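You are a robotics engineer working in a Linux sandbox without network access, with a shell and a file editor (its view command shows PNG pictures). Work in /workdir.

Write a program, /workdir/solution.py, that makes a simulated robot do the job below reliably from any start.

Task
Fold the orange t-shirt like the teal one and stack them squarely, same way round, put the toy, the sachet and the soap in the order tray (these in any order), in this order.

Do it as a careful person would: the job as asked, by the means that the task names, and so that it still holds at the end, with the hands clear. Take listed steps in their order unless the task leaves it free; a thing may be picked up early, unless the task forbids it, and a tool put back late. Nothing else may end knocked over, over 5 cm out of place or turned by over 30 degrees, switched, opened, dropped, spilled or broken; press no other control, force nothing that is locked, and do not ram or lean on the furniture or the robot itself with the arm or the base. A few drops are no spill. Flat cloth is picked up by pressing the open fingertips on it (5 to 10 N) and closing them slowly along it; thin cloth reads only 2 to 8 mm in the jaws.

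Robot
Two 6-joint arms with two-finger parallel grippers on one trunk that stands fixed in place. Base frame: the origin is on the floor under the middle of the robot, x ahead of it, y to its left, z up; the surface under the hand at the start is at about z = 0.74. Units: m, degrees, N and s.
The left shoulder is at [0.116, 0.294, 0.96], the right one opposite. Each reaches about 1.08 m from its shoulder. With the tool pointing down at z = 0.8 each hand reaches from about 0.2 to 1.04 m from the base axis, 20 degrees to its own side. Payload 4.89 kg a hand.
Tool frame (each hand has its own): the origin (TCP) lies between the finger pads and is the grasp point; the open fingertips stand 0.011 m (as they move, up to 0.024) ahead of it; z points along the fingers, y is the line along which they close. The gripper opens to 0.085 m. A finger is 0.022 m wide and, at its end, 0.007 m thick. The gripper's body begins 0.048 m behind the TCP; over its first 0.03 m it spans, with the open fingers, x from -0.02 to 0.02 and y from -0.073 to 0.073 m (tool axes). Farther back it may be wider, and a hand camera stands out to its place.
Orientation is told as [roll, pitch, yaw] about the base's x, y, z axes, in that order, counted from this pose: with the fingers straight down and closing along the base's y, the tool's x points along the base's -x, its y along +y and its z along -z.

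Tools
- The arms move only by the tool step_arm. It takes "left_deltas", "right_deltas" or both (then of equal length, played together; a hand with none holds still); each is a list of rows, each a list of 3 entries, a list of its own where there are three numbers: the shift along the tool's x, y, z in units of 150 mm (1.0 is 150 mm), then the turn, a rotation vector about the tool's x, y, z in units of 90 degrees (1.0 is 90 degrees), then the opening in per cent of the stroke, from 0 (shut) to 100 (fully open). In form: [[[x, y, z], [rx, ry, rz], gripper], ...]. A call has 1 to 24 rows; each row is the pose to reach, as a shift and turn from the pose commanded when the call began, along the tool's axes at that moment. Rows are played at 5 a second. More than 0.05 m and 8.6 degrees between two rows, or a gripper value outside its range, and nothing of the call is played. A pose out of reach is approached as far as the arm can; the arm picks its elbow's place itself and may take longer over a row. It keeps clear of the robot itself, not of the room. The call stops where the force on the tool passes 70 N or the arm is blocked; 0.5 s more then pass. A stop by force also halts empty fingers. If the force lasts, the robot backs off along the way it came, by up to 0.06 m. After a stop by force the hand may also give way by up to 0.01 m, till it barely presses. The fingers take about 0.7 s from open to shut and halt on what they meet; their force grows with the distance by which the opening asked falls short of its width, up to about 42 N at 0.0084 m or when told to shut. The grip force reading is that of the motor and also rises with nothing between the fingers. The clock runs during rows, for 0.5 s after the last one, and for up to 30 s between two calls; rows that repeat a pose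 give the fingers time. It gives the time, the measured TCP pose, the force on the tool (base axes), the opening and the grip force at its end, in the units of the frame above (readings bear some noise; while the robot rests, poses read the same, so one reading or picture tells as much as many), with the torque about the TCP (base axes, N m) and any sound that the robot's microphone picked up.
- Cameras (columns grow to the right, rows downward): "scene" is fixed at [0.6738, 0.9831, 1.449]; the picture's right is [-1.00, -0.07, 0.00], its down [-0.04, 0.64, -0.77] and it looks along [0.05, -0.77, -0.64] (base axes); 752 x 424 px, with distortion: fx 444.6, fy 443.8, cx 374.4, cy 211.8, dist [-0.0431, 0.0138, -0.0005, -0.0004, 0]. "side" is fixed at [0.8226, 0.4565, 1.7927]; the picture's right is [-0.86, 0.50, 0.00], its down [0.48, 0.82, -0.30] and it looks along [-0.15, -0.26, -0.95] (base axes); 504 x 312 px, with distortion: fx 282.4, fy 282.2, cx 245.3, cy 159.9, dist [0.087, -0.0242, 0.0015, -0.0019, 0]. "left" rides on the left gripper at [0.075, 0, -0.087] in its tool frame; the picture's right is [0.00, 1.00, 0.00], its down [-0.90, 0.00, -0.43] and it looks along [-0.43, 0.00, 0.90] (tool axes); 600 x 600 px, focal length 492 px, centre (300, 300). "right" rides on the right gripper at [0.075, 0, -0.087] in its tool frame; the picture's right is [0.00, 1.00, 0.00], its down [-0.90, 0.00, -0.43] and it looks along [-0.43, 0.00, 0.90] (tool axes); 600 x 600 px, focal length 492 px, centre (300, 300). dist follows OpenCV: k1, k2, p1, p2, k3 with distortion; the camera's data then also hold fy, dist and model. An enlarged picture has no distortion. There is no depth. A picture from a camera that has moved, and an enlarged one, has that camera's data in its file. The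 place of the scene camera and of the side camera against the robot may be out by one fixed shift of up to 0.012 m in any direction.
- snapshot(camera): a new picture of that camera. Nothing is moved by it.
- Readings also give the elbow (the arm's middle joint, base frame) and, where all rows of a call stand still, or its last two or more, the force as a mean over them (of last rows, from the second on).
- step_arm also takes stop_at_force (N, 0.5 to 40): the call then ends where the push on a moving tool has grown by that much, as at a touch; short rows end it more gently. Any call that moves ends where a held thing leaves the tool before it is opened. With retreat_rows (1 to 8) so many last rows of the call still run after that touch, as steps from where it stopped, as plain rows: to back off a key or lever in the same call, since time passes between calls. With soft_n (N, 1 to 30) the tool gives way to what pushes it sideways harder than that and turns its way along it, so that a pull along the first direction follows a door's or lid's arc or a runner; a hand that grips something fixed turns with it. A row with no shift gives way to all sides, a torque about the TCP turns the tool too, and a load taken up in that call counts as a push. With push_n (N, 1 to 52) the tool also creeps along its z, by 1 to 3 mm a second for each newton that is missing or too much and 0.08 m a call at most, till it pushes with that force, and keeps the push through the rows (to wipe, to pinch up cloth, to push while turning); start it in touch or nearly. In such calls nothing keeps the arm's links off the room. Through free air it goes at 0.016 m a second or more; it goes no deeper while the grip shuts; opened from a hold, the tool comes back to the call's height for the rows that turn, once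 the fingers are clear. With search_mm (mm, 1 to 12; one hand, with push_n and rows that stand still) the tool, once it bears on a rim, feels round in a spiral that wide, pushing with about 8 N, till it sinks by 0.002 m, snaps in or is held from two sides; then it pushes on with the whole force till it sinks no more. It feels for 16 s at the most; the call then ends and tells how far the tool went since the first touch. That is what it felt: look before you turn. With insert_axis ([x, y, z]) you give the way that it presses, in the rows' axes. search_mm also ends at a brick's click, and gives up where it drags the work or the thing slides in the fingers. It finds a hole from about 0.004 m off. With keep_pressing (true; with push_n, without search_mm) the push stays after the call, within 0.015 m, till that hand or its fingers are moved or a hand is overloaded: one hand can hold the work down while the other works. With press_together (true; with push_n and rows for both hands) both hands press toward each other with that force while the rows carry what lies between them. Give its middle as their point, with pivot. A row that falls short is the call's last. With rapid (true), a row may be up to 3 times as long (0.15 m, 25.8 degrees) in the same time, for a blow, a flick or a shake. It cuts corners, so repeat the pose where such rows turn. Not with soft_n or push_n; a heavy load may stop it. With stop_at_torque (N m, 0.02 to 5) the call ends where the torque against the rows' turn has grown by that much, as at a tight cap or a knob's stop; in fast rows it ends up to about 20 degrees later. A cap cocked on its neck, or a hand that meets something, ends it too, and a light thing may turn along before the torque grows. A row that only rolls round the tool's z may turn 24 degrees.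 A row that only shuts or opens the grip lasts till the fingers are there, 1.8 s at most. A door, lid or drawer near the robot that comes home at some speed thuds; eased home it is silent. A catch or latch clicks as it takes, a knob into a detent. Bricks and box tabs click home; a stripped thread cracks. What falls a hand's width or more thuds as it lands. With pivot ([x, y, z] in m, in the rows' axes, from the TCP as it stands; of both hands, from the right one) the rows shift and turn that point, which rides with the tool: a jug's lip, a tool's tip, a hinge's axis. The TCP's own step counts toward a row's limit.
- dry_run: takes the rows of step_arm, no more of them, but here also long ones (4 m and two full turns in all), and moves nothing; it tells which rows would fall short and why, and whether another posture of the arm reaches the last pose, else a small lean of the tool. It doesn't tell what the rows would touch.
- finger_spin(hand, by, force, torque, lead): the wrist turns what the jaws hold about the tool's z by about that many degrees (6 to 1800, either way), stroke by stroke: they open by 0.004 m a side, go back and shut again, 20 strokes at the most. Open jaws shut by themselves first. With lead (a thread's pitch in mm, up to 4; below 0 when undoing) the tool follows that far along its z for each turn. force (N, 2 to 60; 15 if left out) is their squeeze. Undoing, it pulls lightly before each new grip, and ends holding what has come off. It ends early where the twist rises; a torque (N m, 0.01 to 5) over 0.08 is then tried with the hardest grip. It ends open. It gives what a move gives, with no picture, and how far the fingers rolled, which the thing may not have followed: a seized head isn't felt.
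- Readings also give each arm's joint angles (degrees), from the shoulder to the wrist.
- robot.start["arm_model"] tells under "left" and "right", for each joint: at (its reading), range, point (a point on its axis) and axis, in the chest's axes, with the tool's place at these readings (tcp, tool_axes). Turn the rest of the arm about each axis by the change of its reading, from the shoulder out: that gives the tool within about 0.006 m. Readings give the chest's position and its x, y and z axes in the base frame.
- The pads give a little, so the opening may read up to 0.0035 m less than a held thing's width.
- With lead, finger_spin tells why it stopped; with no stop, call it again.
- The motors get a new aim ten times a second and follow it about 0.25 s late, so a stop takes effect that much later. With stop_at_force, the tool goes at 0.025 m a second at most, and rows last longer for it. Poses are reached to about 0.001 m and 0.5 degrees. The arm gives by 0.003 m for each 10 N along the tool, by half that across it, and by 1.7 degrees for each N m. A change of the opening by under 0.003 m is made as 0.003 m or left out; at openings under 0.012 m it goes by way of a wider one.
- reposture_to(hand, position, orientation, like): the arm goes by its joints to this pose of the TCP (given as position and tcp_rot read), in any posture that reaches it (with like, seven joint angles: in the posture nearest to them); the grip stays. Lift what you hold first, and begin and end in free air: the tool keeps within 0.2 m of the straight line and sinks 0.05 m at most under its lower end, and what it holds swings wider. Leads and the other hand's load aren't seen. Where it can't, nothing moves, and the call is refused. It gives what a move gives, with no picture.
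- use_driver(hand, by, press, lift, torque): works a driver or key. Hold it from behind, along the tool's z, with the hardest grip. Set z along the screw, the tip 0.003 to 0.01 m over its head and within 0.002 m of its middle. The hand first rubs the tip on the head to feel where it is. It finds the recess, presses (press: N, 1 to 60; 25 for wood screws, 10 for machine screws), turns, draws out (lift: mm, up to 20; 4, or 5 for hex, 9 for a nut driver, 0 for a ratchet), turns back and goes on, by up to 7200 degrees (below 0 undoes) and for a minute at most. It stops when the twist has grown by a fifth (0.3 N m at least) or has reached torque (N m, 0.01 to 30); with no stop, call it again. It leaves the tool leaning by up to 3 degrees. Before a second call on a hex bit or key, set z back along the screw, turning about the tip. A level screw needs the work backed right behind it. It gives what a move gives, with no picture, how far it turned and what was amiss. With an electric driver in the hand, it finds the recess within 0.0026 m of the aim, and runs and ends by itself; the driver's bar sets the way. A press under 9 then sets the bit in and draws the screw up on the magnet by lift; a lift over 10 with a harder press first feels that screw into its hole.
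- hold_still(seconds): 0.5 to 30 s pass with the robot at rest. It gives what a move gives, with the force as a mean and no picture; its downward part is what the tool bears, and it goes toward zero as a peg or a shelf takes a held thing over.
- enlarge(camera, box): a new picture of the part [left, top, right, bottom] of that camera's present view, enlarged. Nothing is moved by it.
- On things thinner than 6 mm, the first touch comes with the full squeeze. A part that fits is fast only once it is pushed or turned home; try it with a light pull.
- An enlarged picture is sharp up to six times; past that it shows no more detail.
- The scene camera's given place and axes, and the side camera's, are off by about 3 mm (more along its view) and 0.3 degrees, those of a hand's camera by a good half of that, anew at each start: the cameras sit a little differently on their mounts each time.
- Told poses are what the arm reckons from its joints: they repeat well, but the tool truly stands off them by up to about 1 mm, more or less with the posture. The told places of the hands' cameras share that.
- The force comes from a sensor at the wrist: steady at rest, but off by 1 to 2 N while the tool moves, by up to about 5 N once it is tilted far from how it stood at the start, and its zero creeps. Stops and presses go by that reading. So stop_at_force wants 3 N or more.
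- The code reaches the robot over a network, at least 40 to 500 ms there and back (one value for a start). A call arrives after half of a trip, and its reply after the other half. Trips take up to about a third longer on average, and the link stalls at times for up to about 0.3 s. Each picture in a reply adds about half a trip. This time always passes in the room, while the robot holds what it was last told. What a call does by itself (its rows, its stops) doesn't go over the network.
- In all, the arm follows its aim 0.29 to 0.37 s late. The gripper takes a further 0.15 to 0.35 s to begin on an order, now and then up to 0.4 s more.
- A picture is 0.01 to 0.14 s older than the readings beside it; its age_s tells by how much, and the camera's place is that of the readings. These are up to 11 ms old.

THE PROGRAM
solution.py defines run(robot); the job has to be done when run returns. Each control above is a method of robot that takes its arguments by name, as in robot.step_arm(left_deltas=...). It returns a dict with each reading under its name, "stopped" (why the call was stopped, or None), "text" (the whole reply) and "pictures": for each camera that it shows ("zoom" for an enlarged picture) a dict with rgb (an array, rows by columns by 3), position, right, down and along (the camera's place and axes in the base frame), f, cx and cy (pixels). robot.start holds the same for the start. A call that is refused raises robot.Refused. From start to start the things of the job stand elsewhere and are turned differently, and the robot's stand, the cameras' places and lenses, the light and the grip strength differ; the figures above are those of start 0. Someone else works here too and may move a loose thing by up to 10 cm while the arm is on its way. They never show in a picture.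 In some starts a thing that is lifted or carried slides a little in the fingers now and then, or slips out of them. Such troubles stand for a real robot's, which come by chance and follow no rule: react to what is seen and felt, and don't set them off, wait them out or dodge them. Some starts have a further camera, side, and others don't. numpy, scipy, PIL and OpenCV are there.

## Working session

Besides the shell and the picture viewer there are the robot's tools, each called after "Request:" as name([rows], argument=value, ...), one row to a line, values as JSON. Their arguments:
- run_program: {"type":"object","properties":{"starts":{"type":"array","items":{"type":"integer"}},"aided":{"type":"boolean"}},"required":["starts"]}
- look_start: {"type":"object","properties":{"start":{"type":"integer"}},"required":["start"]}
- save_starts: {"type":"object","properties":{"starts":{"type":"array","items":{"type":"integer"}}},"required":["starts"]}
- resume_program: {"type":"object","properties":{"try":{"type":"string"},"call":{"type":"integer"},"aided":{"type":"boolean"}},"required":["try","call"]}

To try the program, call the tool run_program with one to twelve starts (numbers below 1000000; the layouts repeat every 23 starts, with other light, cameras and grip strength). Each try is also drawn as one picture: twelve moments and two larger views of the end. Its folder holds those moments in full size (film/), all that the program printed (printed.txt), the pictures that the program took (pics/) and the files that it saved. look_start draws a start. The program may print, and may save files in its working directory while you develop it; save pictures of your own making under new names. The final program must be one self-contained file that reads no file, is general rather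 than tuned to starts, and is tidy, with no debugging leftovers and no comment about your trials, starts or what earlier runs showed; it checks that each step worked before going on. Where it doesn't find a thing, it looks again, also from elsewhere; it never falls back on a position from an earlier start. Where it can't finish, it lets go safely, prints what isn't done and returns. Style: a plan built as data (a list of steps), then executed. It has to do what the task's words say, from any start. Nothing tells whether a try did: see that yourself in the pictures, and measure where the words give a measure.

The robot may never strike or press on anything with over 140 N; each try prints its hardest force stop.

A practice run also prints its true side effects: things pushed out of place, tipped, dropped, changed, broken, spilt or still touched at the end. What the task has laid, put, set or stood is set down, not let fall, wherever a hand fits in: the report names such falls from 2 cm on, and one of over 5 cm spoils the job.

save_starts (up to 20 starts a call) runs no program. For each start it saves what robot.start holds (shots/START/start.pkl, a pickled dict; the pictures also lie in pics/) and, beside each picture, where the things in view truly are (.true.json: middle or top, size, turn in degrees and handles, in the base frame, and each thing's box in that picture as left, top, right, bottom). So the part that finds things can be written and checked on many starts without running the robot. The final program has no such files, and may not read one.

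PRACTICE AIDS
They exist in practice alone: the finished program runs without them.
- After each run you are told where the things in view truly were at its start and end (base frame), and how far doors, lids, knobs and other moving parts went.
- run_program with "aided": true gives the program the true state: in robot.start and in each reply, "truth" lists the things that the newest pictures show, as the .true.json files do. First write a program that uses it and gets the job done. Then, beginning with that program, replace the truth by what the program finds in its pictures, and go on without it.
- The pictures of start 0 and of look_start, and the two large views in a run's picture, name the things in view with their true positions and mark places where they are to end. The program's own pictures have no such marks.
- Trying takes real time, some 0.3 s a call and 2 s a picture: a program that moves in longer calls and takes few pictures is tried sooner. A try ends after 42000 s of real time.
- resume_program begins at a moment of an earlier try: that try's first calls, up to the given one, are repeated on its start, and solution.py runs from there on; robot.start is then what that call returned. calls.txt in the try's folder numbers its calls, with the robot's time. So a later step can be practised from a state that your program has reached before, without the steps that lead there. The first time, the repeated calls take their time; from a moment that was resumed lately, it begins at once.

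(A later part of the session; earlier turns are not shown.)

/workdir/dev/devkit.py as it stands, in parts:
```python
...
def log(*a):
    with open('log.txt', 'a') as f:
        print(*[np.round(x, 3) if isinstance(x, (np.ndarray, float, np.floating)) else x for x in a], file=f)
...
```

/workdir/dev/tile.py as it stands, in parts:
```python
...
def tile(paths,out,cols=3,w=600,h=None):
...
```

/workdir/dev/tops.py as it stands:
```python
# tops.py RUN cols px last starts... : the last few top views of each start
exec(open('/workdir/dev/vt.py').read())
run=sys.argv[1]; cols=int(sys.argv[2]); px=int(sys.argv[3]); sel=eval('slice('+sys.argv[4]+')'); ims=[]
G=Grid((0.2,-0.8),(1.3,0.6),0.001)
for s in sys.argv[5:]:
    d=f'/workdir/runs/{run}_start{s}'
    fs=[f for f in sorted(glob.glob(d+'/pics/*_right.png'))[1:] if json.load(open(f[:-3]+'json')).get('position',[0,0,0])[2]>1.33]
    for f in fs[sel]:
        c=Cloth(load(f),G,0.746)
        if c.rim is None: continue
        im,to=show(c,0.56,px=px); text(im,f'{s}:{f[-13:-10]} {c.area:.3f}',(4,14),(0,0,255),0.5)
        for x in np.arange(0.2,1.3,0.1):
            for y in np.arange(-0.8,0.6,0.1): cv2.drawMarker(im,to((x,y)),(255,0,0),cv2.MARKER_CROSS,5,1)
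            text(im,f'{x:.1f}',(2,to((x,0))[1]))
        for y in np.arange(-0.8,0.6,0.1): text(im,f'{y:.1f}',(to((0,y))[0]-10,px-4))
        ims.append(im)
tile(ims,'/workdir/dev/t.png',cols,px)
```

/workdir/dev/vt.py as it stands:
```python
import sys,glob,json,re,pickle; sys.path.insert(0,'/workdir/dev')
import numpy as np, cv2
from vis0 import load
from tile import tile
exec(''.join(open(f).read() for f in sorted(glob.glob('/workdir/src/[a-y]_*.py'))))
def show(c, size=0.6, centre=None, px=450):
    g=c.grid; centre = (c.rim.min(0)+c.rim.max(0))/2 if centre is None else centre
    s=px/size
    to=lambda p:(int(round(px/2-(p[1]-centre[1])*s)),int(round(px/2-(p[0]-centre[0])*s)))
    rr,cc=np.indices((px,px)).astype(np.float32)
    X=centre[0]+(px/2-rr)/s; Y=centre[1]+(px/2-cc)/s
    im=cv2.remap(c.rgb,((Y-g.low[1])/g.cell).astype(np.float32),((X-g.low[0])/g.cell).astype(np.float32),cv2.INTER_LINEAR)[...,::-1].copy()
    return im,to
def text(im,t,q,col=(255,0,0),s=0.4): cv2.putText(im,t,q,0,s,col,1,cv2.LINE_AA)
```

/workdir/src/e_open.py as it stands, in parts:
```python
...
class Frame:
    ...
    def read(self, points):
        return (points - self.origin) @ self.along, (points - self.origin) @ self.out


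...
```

View /workdir/dev/t.png

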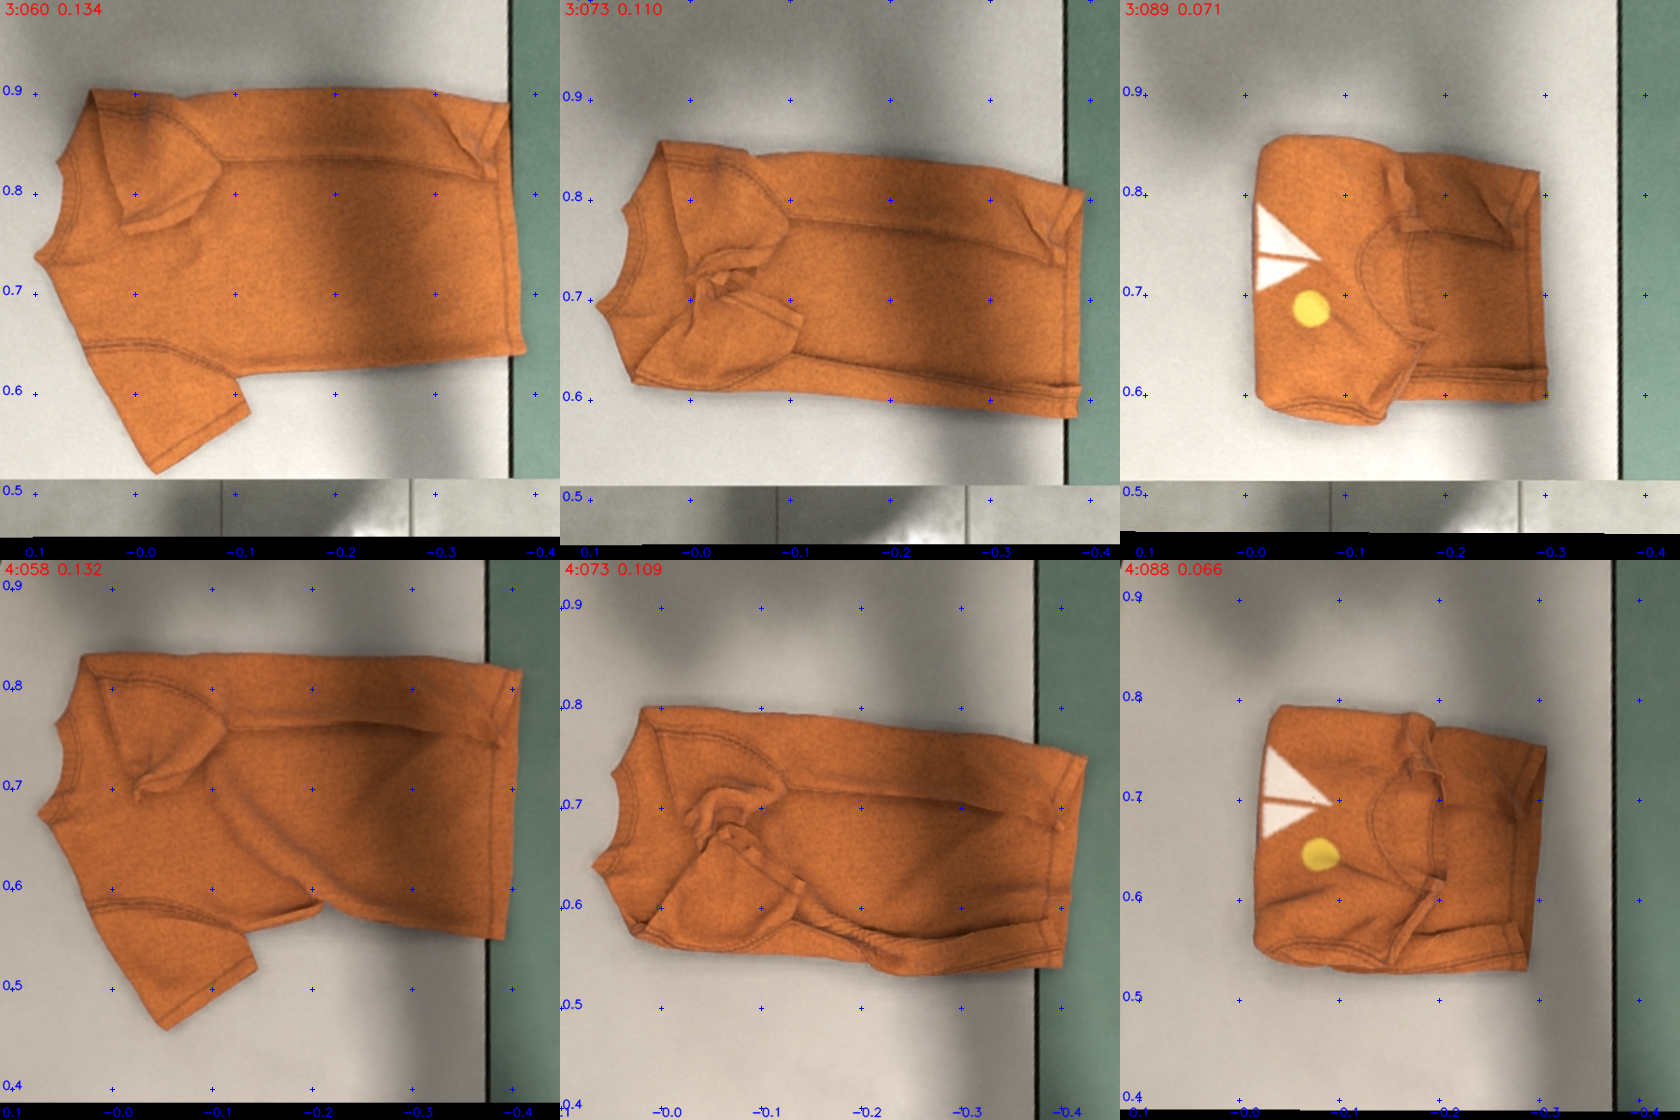

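```bash
cd /workdir; python3 dev/tops.py 010 4 440 "-3,None" 0 6 7 8 >/dev/null; cp dev/t.png dev/t1.png; python3 - <<'E'
import cv2,glob,numpy as np,sys
sys.path.insert(0,'dev'); from tile import tile
ims=[]
for s,ns in ((3,(67,69,81)),(4,(66,68,80))):
    fs=sorted(glob.glob(f'runs/010_start{s}/pics/*_scene.png'))
    print([f[-13:-10] for f in fs])
    for f in fs[1:6]:
        im=cv2.imread(f)[60:300,230:560]; ims.append(im)
ims.append(cv2.imread('runs/010_start3/pics/005_left.png')[150:450,100:512]);ims.append(cv2.imread('runs/010_start4/pics/005_left.png')[150:450,100:512])
tile(ims,'dev/t.png',4,440)
E
```

```text
['000', '052', '054', '067', '069', '081']
['000', '049', '052', '066', '068', '080', '099', '101', '103', '110'][ WARN:0@0.142] global loadsave.cpp:275 findDecoder imread_('runs/010_start4/pics/005_left.png'): can't open/read file: check file path/integrity
Traceback (most recent call last):
  File "<stdin>", line 9, in <module>
TypeError: 'NoneType' object is not subscriptable
```

View /workdir/dev/t.png

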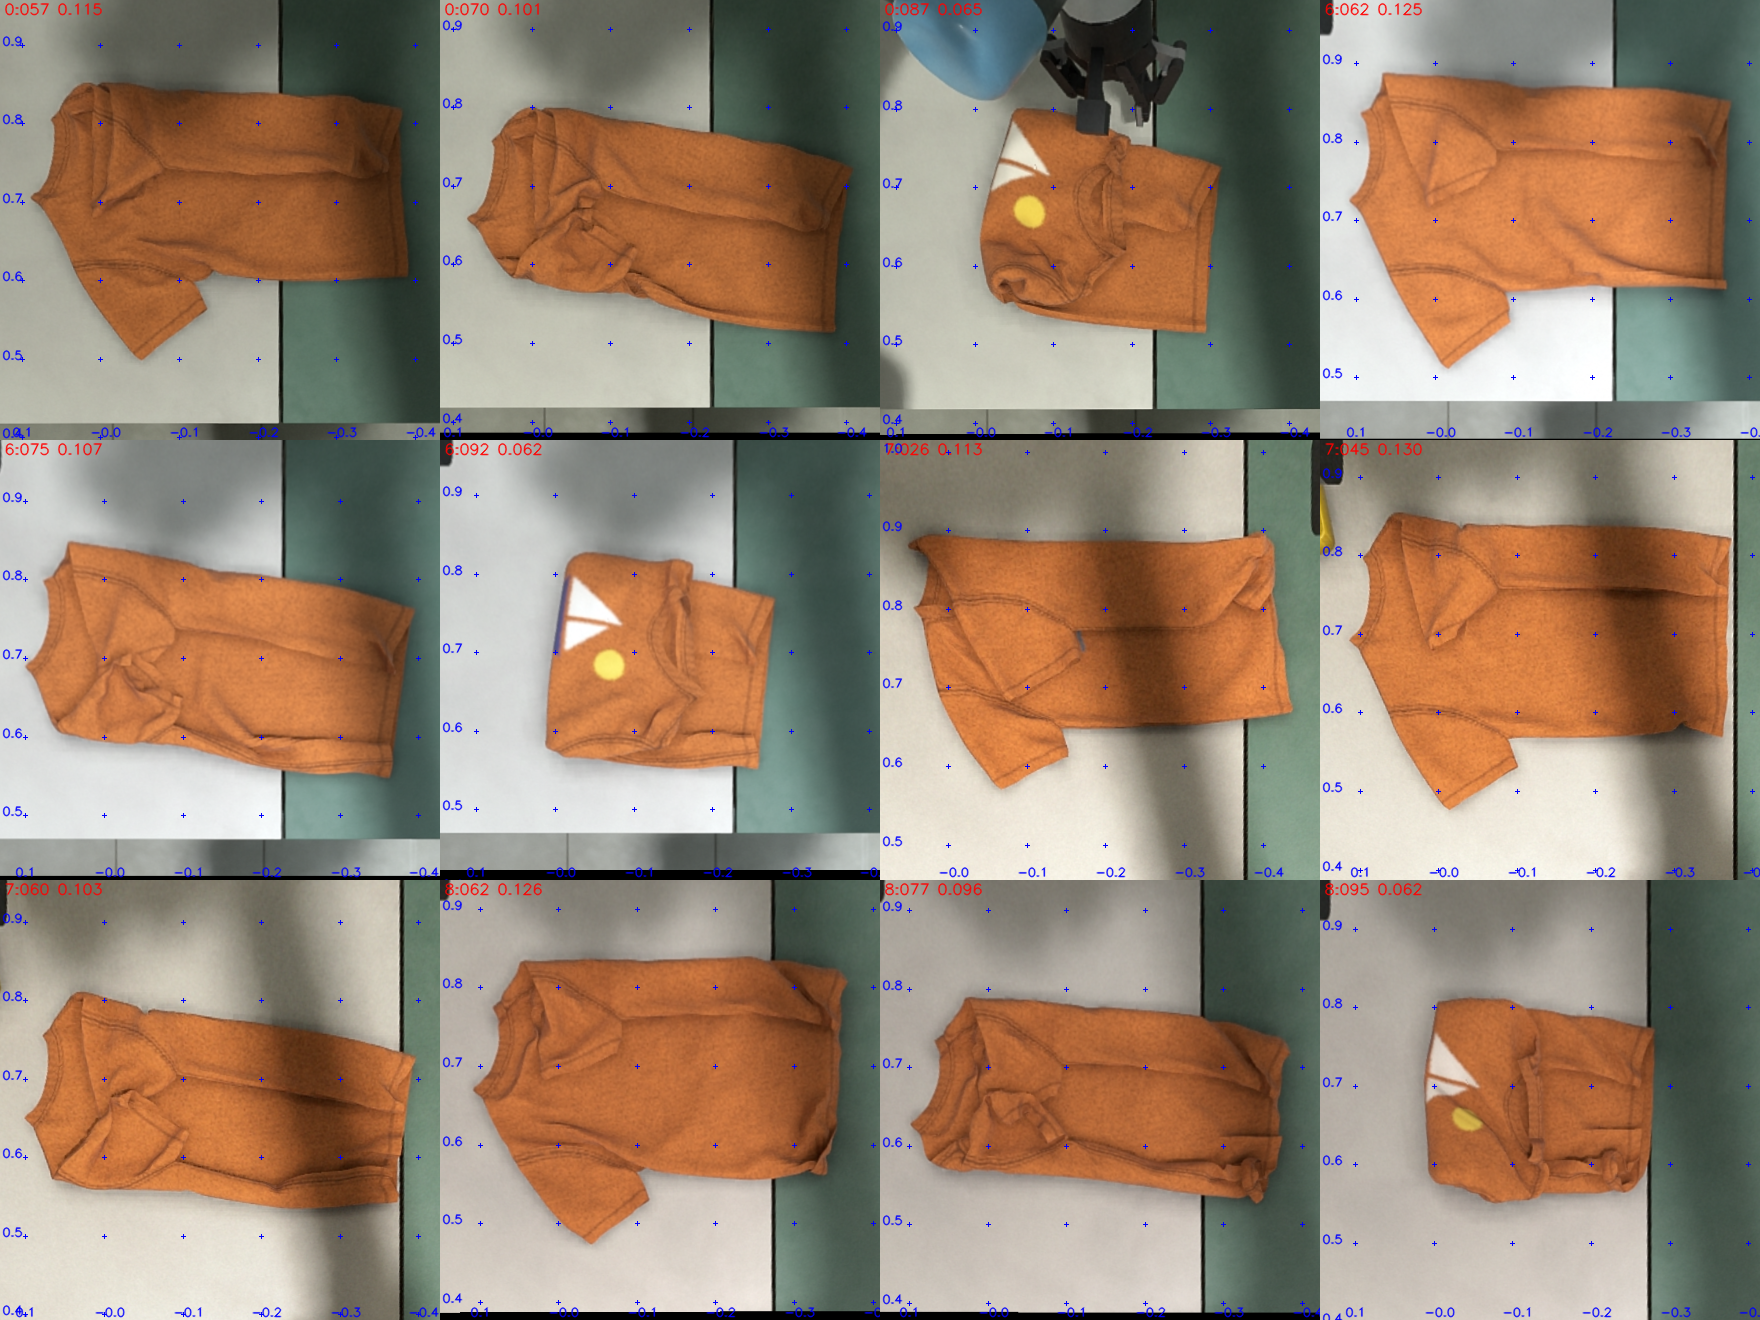

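View /workdir/dev/t1.png

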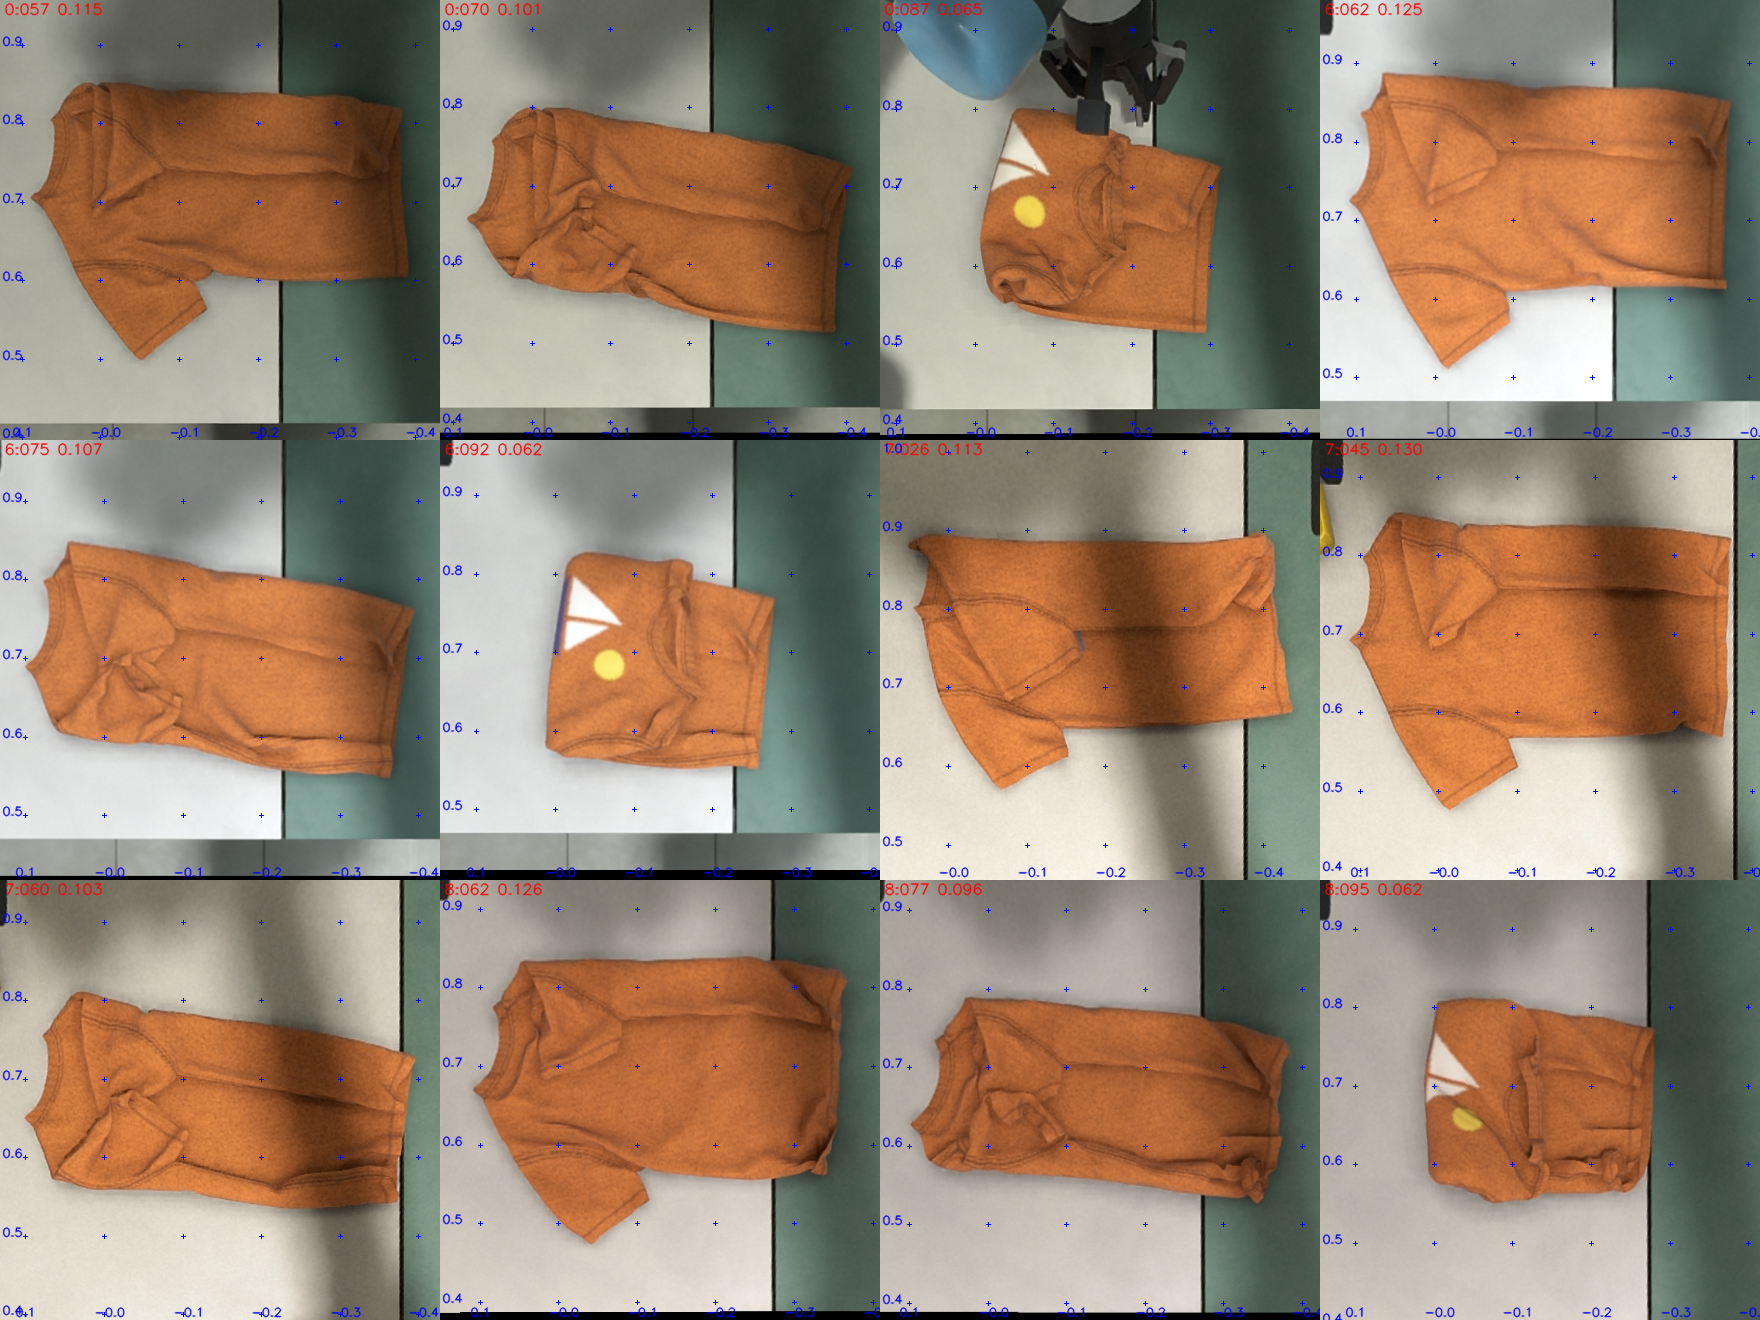

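```bash
cd /workdir; for s in 2 7 3 4 6 9 10; do echo "== $s"; sed -n '/STEP fold_in_half/,/HEM\|TROUBLE/p' runs/010_start$s/log.txt | grep -vE "TRUTH|snapshot" | cut -c1-250 | sed -n 3,7p; done; echo; sed -n '/STEP fold_near/,$p' runs/010_start1/log.txt | cut -c1-250
```

```text
== 2
[51] 6r t=99.6 real=5 r [0.609,0.061,0.851] [0,-5,-8] F[0.3,0.3,0.4] w0.0372 g0.0  
pinch left [0.794 0.053] adjusted [0.    0.001] yaw -8.203 lean [-4.949  0.713]
pinch right [0.612 0.073] adjusted [-0.    -0.001] yaw -8.203 lean [ 4.949 -0.713]
[54] 5r t=102.8 real=65 l [0.794,0.04,0.768] [0,4,-8] F[-0.1,-0.6,5.6] w0.0 g16.1 | r [0.609,0.062,0.768] [0,-5,-8] F[-0.1,0.3,3.2] w0.0027 g20.0  
TROUBLE the fingers did not catch the cloth
== 7
pinch left [0.787 0.058] adjusted [-0. -0.] yaw -8.89 lean [-4.94   0.773]
pinch right [0.601 0.082] adjusted [0.001 0.003] yaw -8.89 lean [ 4.94  -0.773]
[50] 10r t=110.4 real=79 l [0.786,0.03,0.769] [0,4,-9] F[1.1,1.1,7.2] w0.0 g2.5 | r [0.596,0.056,0.768] [0,-5,-9] F[-0.3,2.7,8.9] w0.0004 g0.1  
TROUBLE the fingers did not catch the cloth
== 3
pinch left [0.834 0.046] adjusted [0.    0.002] yaw -4.514 lean [-4.984  0.394]
pinch right [0.644 0.076] adjusted [0.    0.004] yaw -4.514 lean [ 4.984 -0.394]
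[62] 5r t=123.4 real=63 l [0.835,0.033,0.768] [0,5,-4] F[-0.2,0.1,7.0] w0.002 g38.1 | r [0.642,0.063,0.768] [0,-5,-5] F[0.4,-1.2,5.9] w0.002 g37.9  
[63] 10r t=126.9 real=114 l [0.822,-0.08,0.882] [-5,-1,-4] F[-0.5,0.2,0.1] w0.002 g37.4 | r [0.63,-0.08,0.883] [0,-5,-4] F[0.3,0.1,-1.3] w0.002 g37.6  
HEM expected 0.19 -0.122 seen [ 0.196 -0.144] ahead 0.05
== 4
pinch left [0.78  0.024] adjusted [-0.    -0.002] yaw -5.891 lean [-4.974  0.513]
pinch right [0.594 0.043] adjusted [-0.    -0.001] yaw -5.891 lean [ 4.974 -0.513]
[61] 4r t=125.5 real=68 l [0.781,0.01,0.769] [0,5,-6] F[-0.5,0.0,7.1] w0.0027 g43.5 | r [0.591,0.03,0.767] [0,-5,-6] F[0.6,-0.6,2.1] w0.0027 g43.7  
[62] 10r t=128.4 real=96 l [0.766,-0.117,0.881] [-2,5,-6] F[0.0,-0.4,-0.2] w0.0027 g44.1 | r [0.578,-0.099,0.884] [0,-5,-6] F[1.2,-0.1,0.0] w0.0027 g43.4  
HEM expected 0.189 -0.121 seen None ahead 0.051
== 6
[63] 6r t=130.3 real=4 r [0.633,0.065,0.85] [0,-5,-10] F[-0.5,-0.3,0.1] w0.0363 g0.1  
pinch left [0.823 0.06 ] adjusted [0.001 0.004] yaw -9.836 lean [-4.927  0.854]
pinch right [0.639 0.084] adjusted [0.001 0.007] yaw -9.836 lean [ 4.927 -0.854]
[66] 9r t=133.9 real=57 l [0.821,0.032,0.769] [0,5,-10] F[0.4,1.3,5.2] w0.0033 g32.4 | r [0.633,0.057,0.767] [0,-5,-10] F[-0.7,0.9,3.1] w0.0027 g32.1  
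[67] 10r t=137.1 real=87 l [0.795,-0.092,0.881] [0,0,-10] F[0.1,-0.2,-0.3] w0.0033 g31.6 | r [0.611,-0.052,0.884] [2,-10,-10] F[-0.6,0.4,-0.1] w0.0027 g31.8  
== 9
pinch left [0.794 0.074] adjusted [0.001 0.004] yaw -8.765 lean [-4.942  0.762]
pinch right [0.611 0.077] adjusted [0.001 0.004] yaw -8.765 lean [ 4.942 -0.762]
[61] 10r t=120.5 real=60 l [0.793,0.046,0.768] [0,5,-9] F[-1.4,1.3,6.1] w0.0023 g8.8 | r [0.605,0.052,0.768] [0,-5,-9] F[0.5,1.5,4.9] w0.003 g11.9  
[62] 2r t=123.9 real=123 l [0.792,0.047,0.77] [0,5,-9] F[-0.7,0.6,1.1] w0.0015 g32.7  
[63] 12r t=127.1 real=159 l [0.766,-0.099,0.881] [0,5,-9] F[-0.9,0.6,0.2] w0.0015 g33.6 | r [0.59,-0.048,0.883] [0,-5,-8] F[-0.1,0.0,0.3] w0.003 g12.0  
== 10
[61] 6r t=128.2 real=4 r [0.626,0.051,0.852] [0,-5,-6] F[-0.6,0.2,-0.1] w0.0364 g0.0  
pinch left [0.806 0.043] adjusted [0.    0.003] yaw -6.24 lean [-4.97   0.543]
pinch right [0.629 0.064] adjusted [0.    0.001] yaw -6.24 lean [ 4.97  -0.543]
[64] 10r t=131.6 real=64 l [0.806,0.016,0.768] [0,5,-6] F[-0.1,2.1,4.9] w0.0036 g6.7 | r [0.623,0.036,0.767] [0,-5,-6] F[0.0,1.8,5.3] w0.0032 g7.8  
[65] 2r t=135.0 real=125 l [0.806,0.016,0.77] [0,5,-6] F[-0.3,0.5,1.4] w0.002 g33.1 | r [0.622,0.037,0.768] [0,-5,-6] F[-0.5,-0.3,2.3] w0.0024 g33.7  

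STEP fold_near_side
[36] 6r t=86.5 real=5 l [0.608,-0.05,0.85] [0,0,-92] F[-0.1,-0.3,0.1] w0.036 g0.1 | r [0.716,-0.381,0.849] [0,0,-92] F[-0.2,-0.1,0.2] w0.0312 g0.1  
[37] snapshot left t=None real=2
pinch left [ 0.596 -0.049] adjusted [ 0.001 -0.   ] yaw -92.378 lean [0. 0.]
[38] snapshot right t=None real=1
   TRUTH [[0.864, -0.369, 0.754], [0.711, -0.393, 0.759], [0.603, -0.03, 0.742], [0.814, -0.009, 0.747]] neck [0.867, 0.066, 0.742] open 0.71 top 0.778
pinch right [ 0.708 -0.381] adjusted [-0.002  0.   ] yaw -92.378 lean [0. 0.]
[39] 9r t=90.3 real=71 l [0.623,-0.05,0.766] [0,0,-93] F[-0.5,-0.9,4.7] w0.0028 g30.2 | r [0.73,-0.382,0.766] [0,0,-93] F[-1.5,0.2,4.2] w0.0024 g43.5  
[40] 5r t=92.2 real=64 l [0.599,-0.049,0.865] [0,0,-92] F[-0.3,-0.1,-0.2] w0.0028 g30.3 | r [0.638,-0.378,0.782] [0,0,-92] F[0.3,0.1,0.3] w0.0024 g43.8  
[41] snapshot scene t=None real=7
   TRUTH [[0.778, -0.379, 0.754], [0.638, -0.389, 0.771], [0.6, -0.031, 0.849], [0.77, -0.014, 0.747]] neck [0.822, 0.06, 0.742] open 0.7 top 0.852
[42] 8r t=94.8 real=86 l [0.788,-0.054,0.782] [-14,-6,-92] F[0.0,0.0,-0.2] w0.0028 g29.8 | r [0.659,-0.378,0.771] [-26,-1,-92] F[-0.5,-1.0,0.5] w0.0024 g43.4  
[43] snapshot scene t=None real=9
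   TRUTH [[0.779, -0.379, 0.754], [0.654, -0.388, 0.762], [0.785, -0.037, 0.765], [0.771, -0.014, 0.746]] neck [0.823, 0.061, 0.742] open 0.62 top 0.772
[44] 1r t=96.7 real=51 l [0.788,-0.054,0.782] [-14,-6,-92] F[0.2,0.8,-0.9] w0.036 g0.0 | r [0.66,-0.378,0.772] [-26,-1,-92] F[-0.6,-0.7,3.0] w0.0356 g0.0  
[45] 3r t=97.9 real=24 l [0.802,-0.052,0.816] [-14,-6,-92] F[0.4,0.7,-1.3] w0.036 g0.1 | r [0.681,-0.378,0.815] [-26,-1,-92] F[-0.9,-1.1,0.3] w0.0352 g0.0  ['left hand out of reach,approached as far as the arm can: row 2 (row 2: joint 3 at its end (1
[46] 7r t=99.0 real=6 l [0.8,-0.052,0.837] [-13,-6,-91] F[-0.3,0.5,-1.0] w0.036 g0.0 | r [0.68,-0.379,0.87] [-26,-1,-92] F[-0.3,-0.6,0.5] w0.0352 g0.1  ['left hand out of reach,approached as far as the arm can: row 1 (row 1: joint 3 at its end (1 is 
[47] snapshot right t=None real=2
   TRUTH [[0.779, -0.379, 0.754], [0.648, -0.393, 0.755], [0.785, -0.048, 0.767], [0.77, -0.014, 0.747]] neck [0.823, 0.061, 0.742] open 0.62 top 0.772
LOOK area 0.011 print 0.0
TROUBLE a side of the shirt is not where it should be
```

```bash
cd /workdir; python3 - <<'E'
import cv2,glob,numpy as np,sys
sys.path.insert(0,'dev'); from tile import tile
ims=[]
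for s in (2,7):
    ims+=sorted(glob.glob(f'runs/010_start{s}/pics/*_left.png'))[-1:]+sorted(glob.glob(f'runs/010_start{s}/pics/*_right.png'))[-1:]
ims+=sorted(glob.glob(f'runs/010_start1/pics/*_right.png'))[-1:]
ims+=sorted(glob.glob(f'runs/010_start1/pics/*_scene.png'))[-2:]
ims+=['runs/010_start3/pics/005_left.png']
tile(ims,'dev/t.png',4,450)
E
```

```text
(no output)
```

View /workdir/dev/t.png

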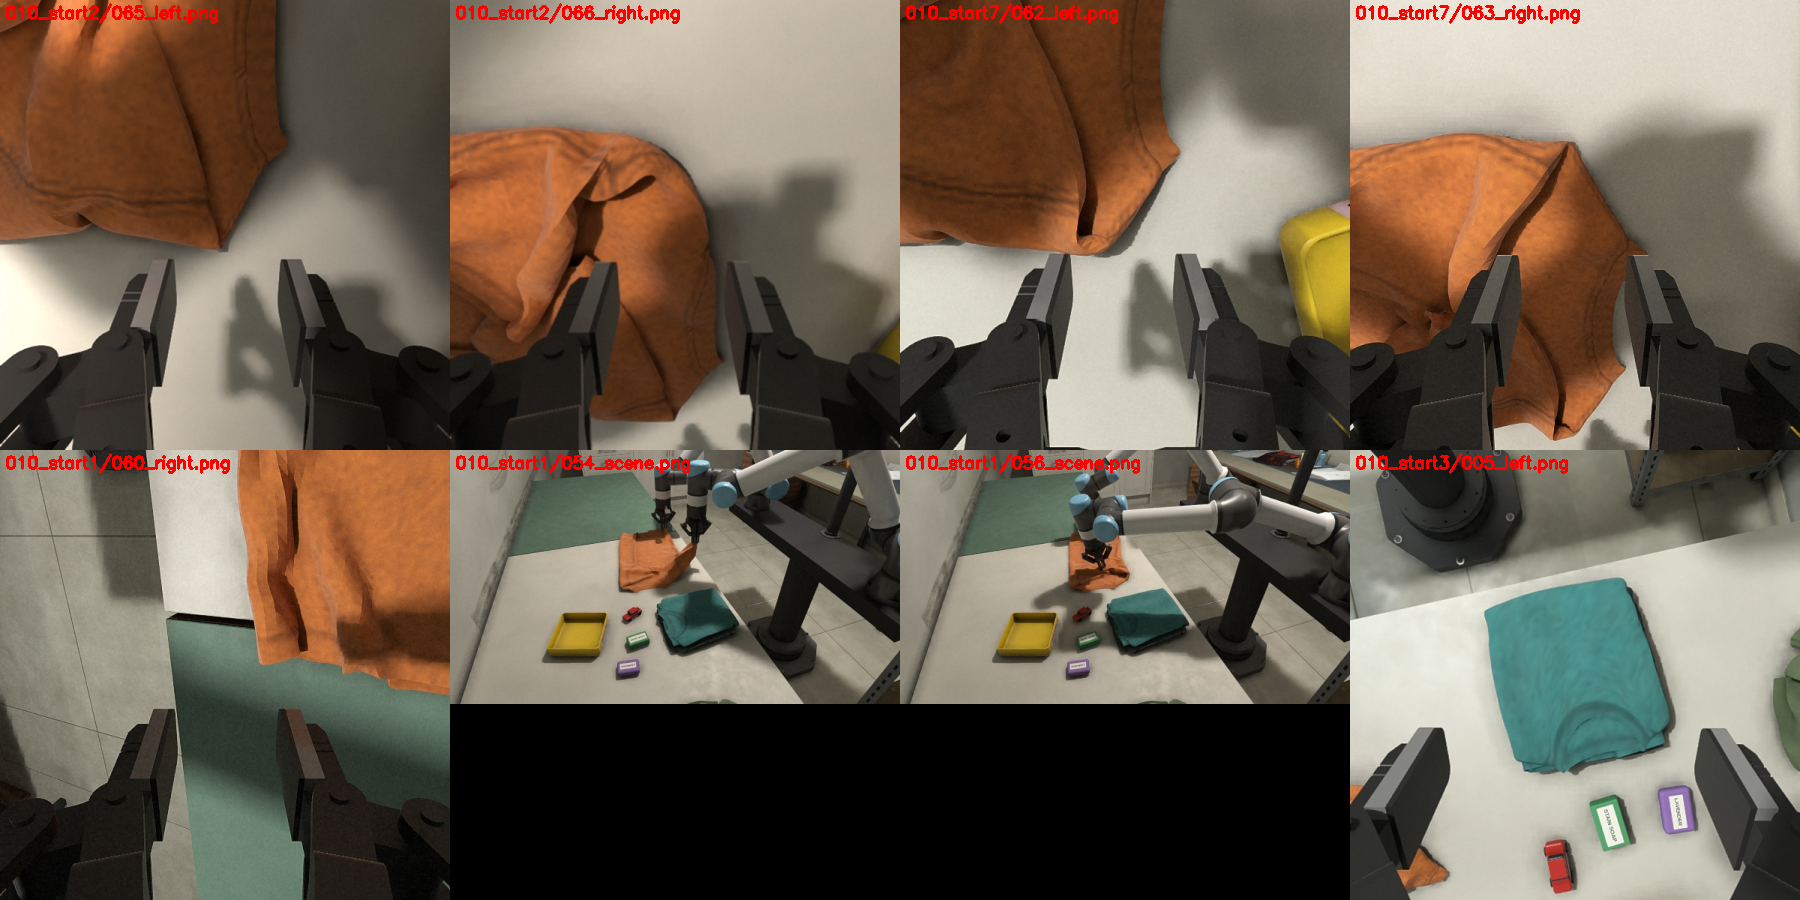

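```bash
cd /workdir; python3 - <<'E'
import re,glob
for s in range(12):
    L=open(f'runs/010_start{s}/log.txt').read().split('\n'); out=[]; step=''
    for i,l in enumerate(L):
        if l.startswith('STEP'): step=l.split()[1][:9]
        if l.startswith('pinch right'):
            for m in L[i+1:i+2]:
                r=re.findall(r'F\[[^,]*,[^,]*,([^\]]*)\] w([\d.]+) g([\d.]+)',m)
                out.append(step[:1]+step[5:7]+':'+' '.join(f'{float(w)*1000:.1f}/{float(g):.0f}/F{float(f):.0f}' for f,w,g in r))
    print(s,' | '.join(out))
E
ls runs/010_start2/film; python3 - <<'E'
import cv2,glob,numpy as np,sys
sys.path.insert(0,'/workdir/dev'); from tile import tile
ims=[]
for s in (2,7): ims+=sorted(glob.glob(f'/workdir/runs/010_start{s}/film/*'))[-3:]
print(ims); tile(ims,'/workdir/dev/t.png',3,620)
E
```

```text
0 osh:4.0/42/F1 1.7/42/F10 | osh:2.7/42/F4 2.3/42/F0 | osh:4.0/8/F4 6.7/9/F5 | fne:2.1/41/F4 2.1/42/F4 | fin:3.2/19/F5 2.3/10/F4 | s:3.2/12/F6 4.0/14/F5
1 osh:4.4/11/F2 3.6/16/F9 | osh:3.6/14/F4 4.4/5/F4 | fne:2.8/30/F5 2.4/44/F4
2 osh:4.0/20/F2 2.7/20/F12 | osh:3.2/20/F3 5.7/2/F3 | fne:2.3/7/F0 2.3/20/F1 | fin:0.0/16/F6 2.7/20/F3
3 osh:4.0/12/F2 3.2/37/F7 | osh:3.5/10/F4 2.7/38/F2 | osh:3.2/37/F4 3.2/38/F5 | fne:2.5/38/F4 2.5/38/F4 | fin:2.0/38/F7 2.0/38/F6
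4 osh:3.3/43/F4 7.2/7/F11 | osh:2.7/44/F3 3.3/44/F0 | osh:2.7/44/F4 2.4/44/F5 | fne:2.1/44/F5 2.1/44/F2 | fin:2.7/44/F7 2.7/44/F2 | s:3.9/44/F7 4.5/44/F5
5 osh:4.4/25/F0 3.6/25/F11 | osh:4.4/3/F4 3.2/25/F3 | osh:6.8/4/F6 2.9/25/F3 | osh:6.0/4/F6 3.6/4/F3 | fne:4.0/25/F2 2.3/25/F-0 | fin:4.8/25/F9 2.9/8/F5
6 osh:3.3/32/F3 6.0/18/F11 | osh:3.3/32/F5 2.7/4/F6 | osh:3.3/32/F5 3.9/7/F5 | fne:2.7/13/F5 2.4/16/F5 | fin:3.3/32/F5 2.7/32/F3 | s:6.0/8/F8 3.9/7/F9
7 osh:3.2/44/F3 3.6/18/F8 | osh:2.8/44/F5 3.6/9/F4 | fne:2.0/43/F4 2.8/21/F6 | fin:0.0/2/F7 0.4/0/F9
8 osh:3.7/26/F2 8.2/7/F12 | osh:3.1/25/F5 2.7/26/F2 | osh:4.4/5/F5 4.1/4/F4 | fne:3.7/8/F2 3.7/10/F1 | fin:2.7/6/F3 2.7/9/F3 | s:4.4/13/F10 3.1/5/F10
9 osh:3.0/32/F3 2.7/4/F11 | osh:3.0/33/F4 2.7/33/F12 | osh:3.4/33/F4 3.4/33/F9 | fne:3.0/12/F5 2.3/25/F3 | fin:2.3/9/F6 3.0/12/F5 | s:4.2/11/F1 2.7/4/F1
10 osh:3.2/33/F1 7.6/7/F11 | osh:4.0/4/F3 2.4/33/F1 | osh:2.8/33/F3 3.2/33/F6 | fne:3.2/33/F4 3.2/27/F4 | fin:3.6/7/F5 3.2/8/F5 | s:3.6/6/F6 3.6/21/F6
11 osh:5.2/4/F1 2.0/26/F9 | osh:3.2/32/F5 2.8/33/F3 | osh:3.6/33/F3 2.8/32/F3 | fne:2.8/33/F6 2.4/33/F4 | fin:2.8/33/F5 2.4/33/F5 | s:3.2/33/F6 2.0/26/F7
00_0s.png
01_16s.png
02_23s.png
03_35s.png
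04_49s.png
05_56s.png
06_61s.png
07_67s.png
08_80s.png
09_87s.png
10_94s.png
11_103s.png
['/workdir/runs/010_start2/film/09_87s.png', '/workdir/runs/010_start2/film/10_94s.png', '/workdir/runs/010_start2/film/11_103s.png', '/workdir/runs/010_start7/film/09_92s.png', '/workdir/runs/010_start7/film/10_102s.png', '/workdir/runs/010_start7/film/11_111s.png']
```

View /workdir/dev/t.png

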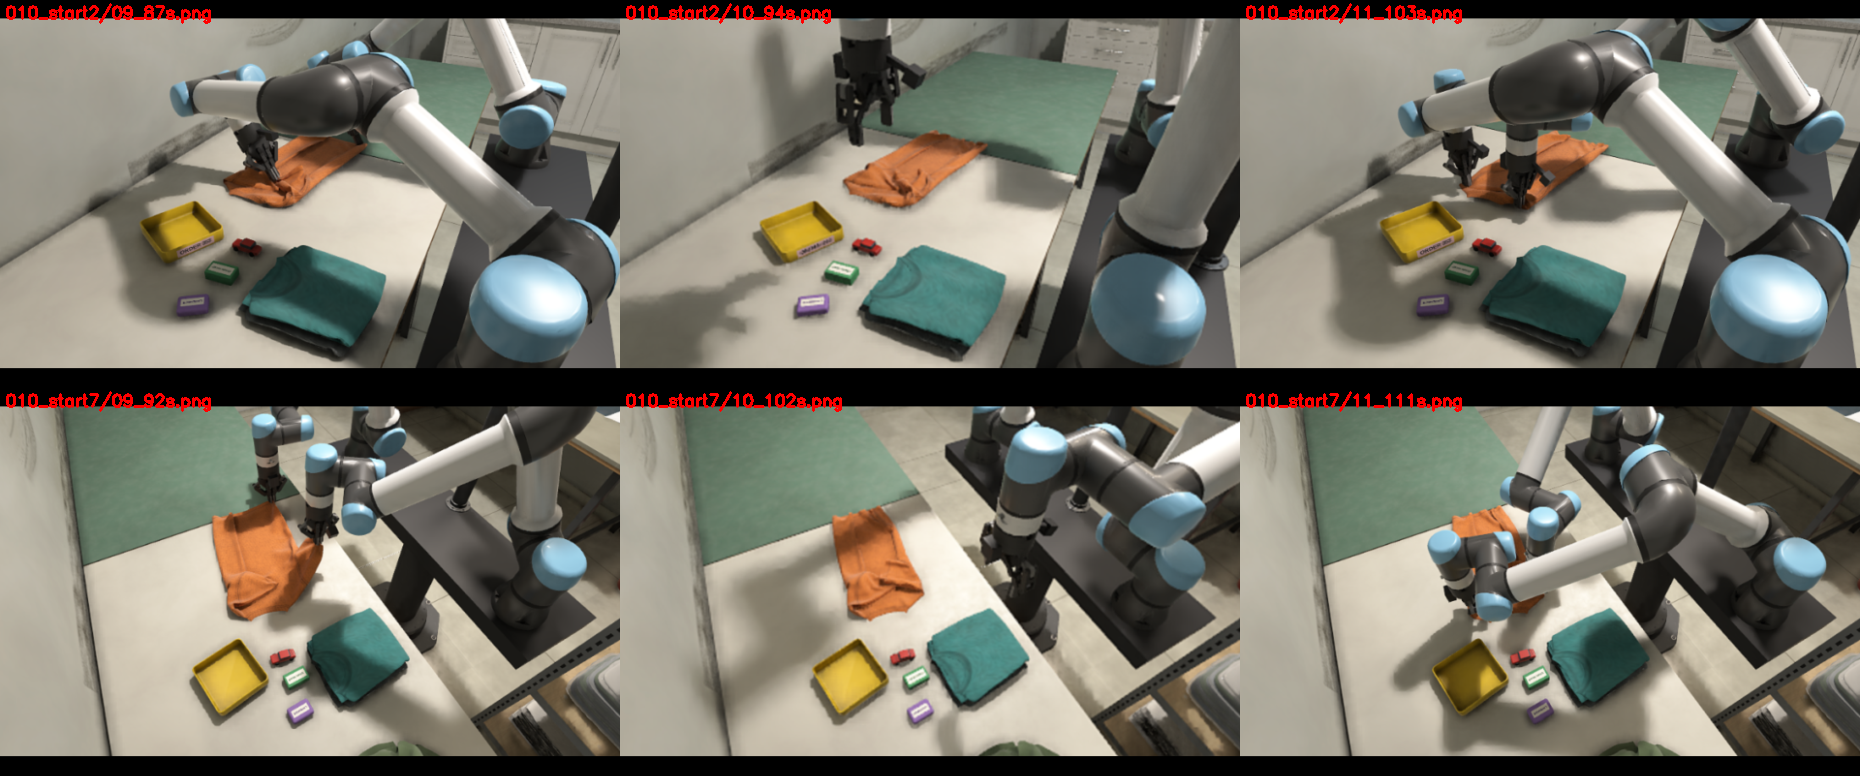

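```bash
cd /workdir; python3 dev/tops.py 010 4 460 "-2,None" 2 7 >/dev/null; cp dev/t.png dev/t1.png;  python3 dev/tops.py 010 4 460 "-3,-1" 5 9 10 11 >/dev/null; python3 -c "
import cv2,numpy as np
cv2.imwrite('dev/t.png',np.vstack([cv2.imread('dev/t1.png'),cv2.imread('dev/t.png')]))"; grep -hE "w0.0" runs/010_start8/log.txt | sed -n '/STOP/p' | cut -c1-300; sed -n '/STEP goods/,$p' runs/010_start10/log.txt | grep -v snapshot | grep -v TRUTH | cut -c1-200 | sed -n 14,50p
```

```text
[16] 5r t=37.0 real=409 l [0.36,0.043,1.183] [0,0,-90] F[0.2,-2.3,-0.1] w0.0037 g25.3 | r [0.362,-0.401,1.184] [1,0,90] F[-0.7,3.4,-0.4] w0.002 g25.6 STOP stopped in row 4 (left hand): the force on the tool changed by as much as was asked; the c 
[27] 4r t=63.2 real=70 l [0.362,0.048,1.213] [0,0,-90] F[0.1,-2.7,0.1] w0.0031 g26.0 | r [0.36,-0.308,1.214] [0,0,-105] F[-0.2,3.7,0.0] w0.0027 g26.0 STOP stopped in row 2 (left hand): the force on the tool changed by as much as was asked; the c 
[109] 2r t=204.5 real=2 l [1.001,0.289,0.824] [0,-13,4] F[0.7,-0.3,0.7] w0.0452 g0.2  
[110] 2r t=206.4 real=4 l [0.932,0.298,0.924] [0,0,-8] F[0.7,0.0,0.1] w0.0852 g0.0  
[112] 1r t=207.8 real=2 l [0.934,0.298,0.924] [0,1,-8] F[0.5,0.9,0.1] w0.0852 g0.0  
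PLACE sachet [-0.035  0.034] 0.0 0.0 [0.985 0.291] 4.586 ['soap']
[114] 4r t=209.7 real=3 l [0.75,0.305,1.172] [0,10,-9] F[0.1,0.5,0.7] w0.0852 g0.0  
[116] 4r t=211.6 real=3 l [0.82,0.412,0.834] [0,1,29] F[0.0,0.3,0.7] w0.0852 g0.1  
[118] 6r t=213.8 real=4 l [0.822,0.414,0.798] [0,0,29] F[-0.2,0.0,0.9] w0.0552 g0.1  
[119] 1r t=215.8 real=4 l [0.822,0.414,0.767] [0,0,29] F[-0.2,-0.5,0.9] w0.0552 g0.1  
[120] 1r t=217.2 real=3 l [0.822,0.414,0.768] [0,0,29] F[-0.4,-0.5,1.9] w0.038 g25.7  
[121] 3r t=218.2 real=2 l [0.822,0.414,0.79] [0,0,29] F[0.0,-0.4,0.0] w0.0416 g0.0 STOP stopped in row 2 (left hand): the held thing left the tool; the commanded pose is now the  
TROUBLE the sachet did not come up
[122] 1r t=219.6 real=3 l [0.822,0.414,0.791] [0,0,29] F[0.0,-0.3,0.0] w0.06 g0.1  
[123] 3r t=221.2 real=3 l [0.933,0.298,0.925] [0,1,-8] F[0.2,-0.2,0.4] w0.0852 g0.1  
PLACE sachet [-0.035  0.034] 0.0 0.0 [0.985 0.291] 4.485 ['soap']
[125] 4r t=223.1 real=3 l [0.751,0.306,1.17] [0,10,-9] F[-0.9,0.1,0.0] w0.0852 g0.0  
[127] 4r t=225.0 real=3 l [0.819,0.413,0.836] [0,0,28] F[0.8,-0.2,0.1] w0.0852 g0.1  
[129] 6r t=227.2 real=4 l [0.822,0.413,0.797] [0,0,29] F[0.6,0.3,0.9] w0.0552 g0.1  
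[130] 1r t=229.2 real=5 l [0.822,0.414,0.767] [0,0,29] F[-0.5,0.2,1.3] w0.0552 g0.1  
[131] 1r t=230.6 real=4 l [0.822,0.414,0.768] [0,0,29] F[-1.1,0.2,4.3] w0.038 g25.9  
[132] 3r t=231.8 real=3 l [0.822,0.413,0.804] [0,0,29] F[0.4,0.6,0.0] w0.0396 g0.1 STOP stopped in row 3 (left hand): the held thing left the tool; the commanded pose is now the  
TROUBLE the sachet did not come up
[133] 1r t=233.0 real=2 l [0.822,0.413,0.805] [0,0,29] F[0.5,-0.3,-0.1] w0.0596 g0.1  
[134] 3r t=234.5 real=3 l [0.932,0.298,0.925] [0,1,-8] F[0.2,0.5,0.1] w0.0852 g0.0  
PLACE sachet [-0.035  0.034] 0.0 0.0 [0.985 0.291] 4.501 ['soap']
[136] 4r t=236.4 real=3 l [0.752,0.306,1.171] [0,10,-10] F[-1.1,0.4,-0.3] w0.0852 g0.0  
[138] 4r t=238.4 real=3 l [0.818,0.413,0.834] [0,0,29] F[-0.6,0.0,0.6] w0.0852 g0.0  
[140] 6r t=240.6 real=4 l [0.822,0.413,0.798] [0,0,29] F[0.2,-0.1,1.1] w0.0556 g0.0  
[141] 1r t=242.7 real=4 l [0.822,0.413,0.767] [0,0,29] F[0.1,0.3,0.8] w0.0556 g0.0  
[142] 1r t=244.8 real=5 l [0.822,0.413,0.767] [0,0,29] F[0.2,0.2,0.4] w0.042 g1.2 STOP stopped in row 1 (left hand): the held thing left the tool; the commanded pose is now the  
[143] 1r t=246.5 real=4 l [0.822,0.413,0.767] [0,0,29] F[0.0,0.2,0.6] w0.0388 g13.9  
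[144] 3r t=247.9 real=3 l [0.821,0.413,0.813] [0,0,29] F[0.0,-0.6,0.3] w0.0388 g13.7  
[145] 6r t=249.9 real=5 l [0.948,0.322,0.814] [0,0,5] F[0.0,0.1,0.1] w0.0388 g14.1  
[146] 1r t=252.4 real=6 l [0.948,0.322,0.772] [0,0,4] F[-0.3,0.4,1.1] w0.0388 g13.9  
[147] 1r t=253.8 real=3 l [0.948,0.322,0.773] [0,0,4] F[-0.1,0.2,1.3] w0.046 g0.1  
[148] 2r t=255.1 real=3 l [0.948,0.322,0.823] [0,0,4] F[-0.5,0.6,0.6] w0.046 g0.1  
[149] 2r t=256.9 real=4 l [0.933,0.298,0.924] [0,0,-8] F[-0.3,-0.3,0.7] w0.0848 g0.1  
[151] 1r t=258.3 real=2 l [0.933,0.298,0.924] [0,1,-8] F[-0.2,-0.5,0.6] w0.0848 g0.1  
```

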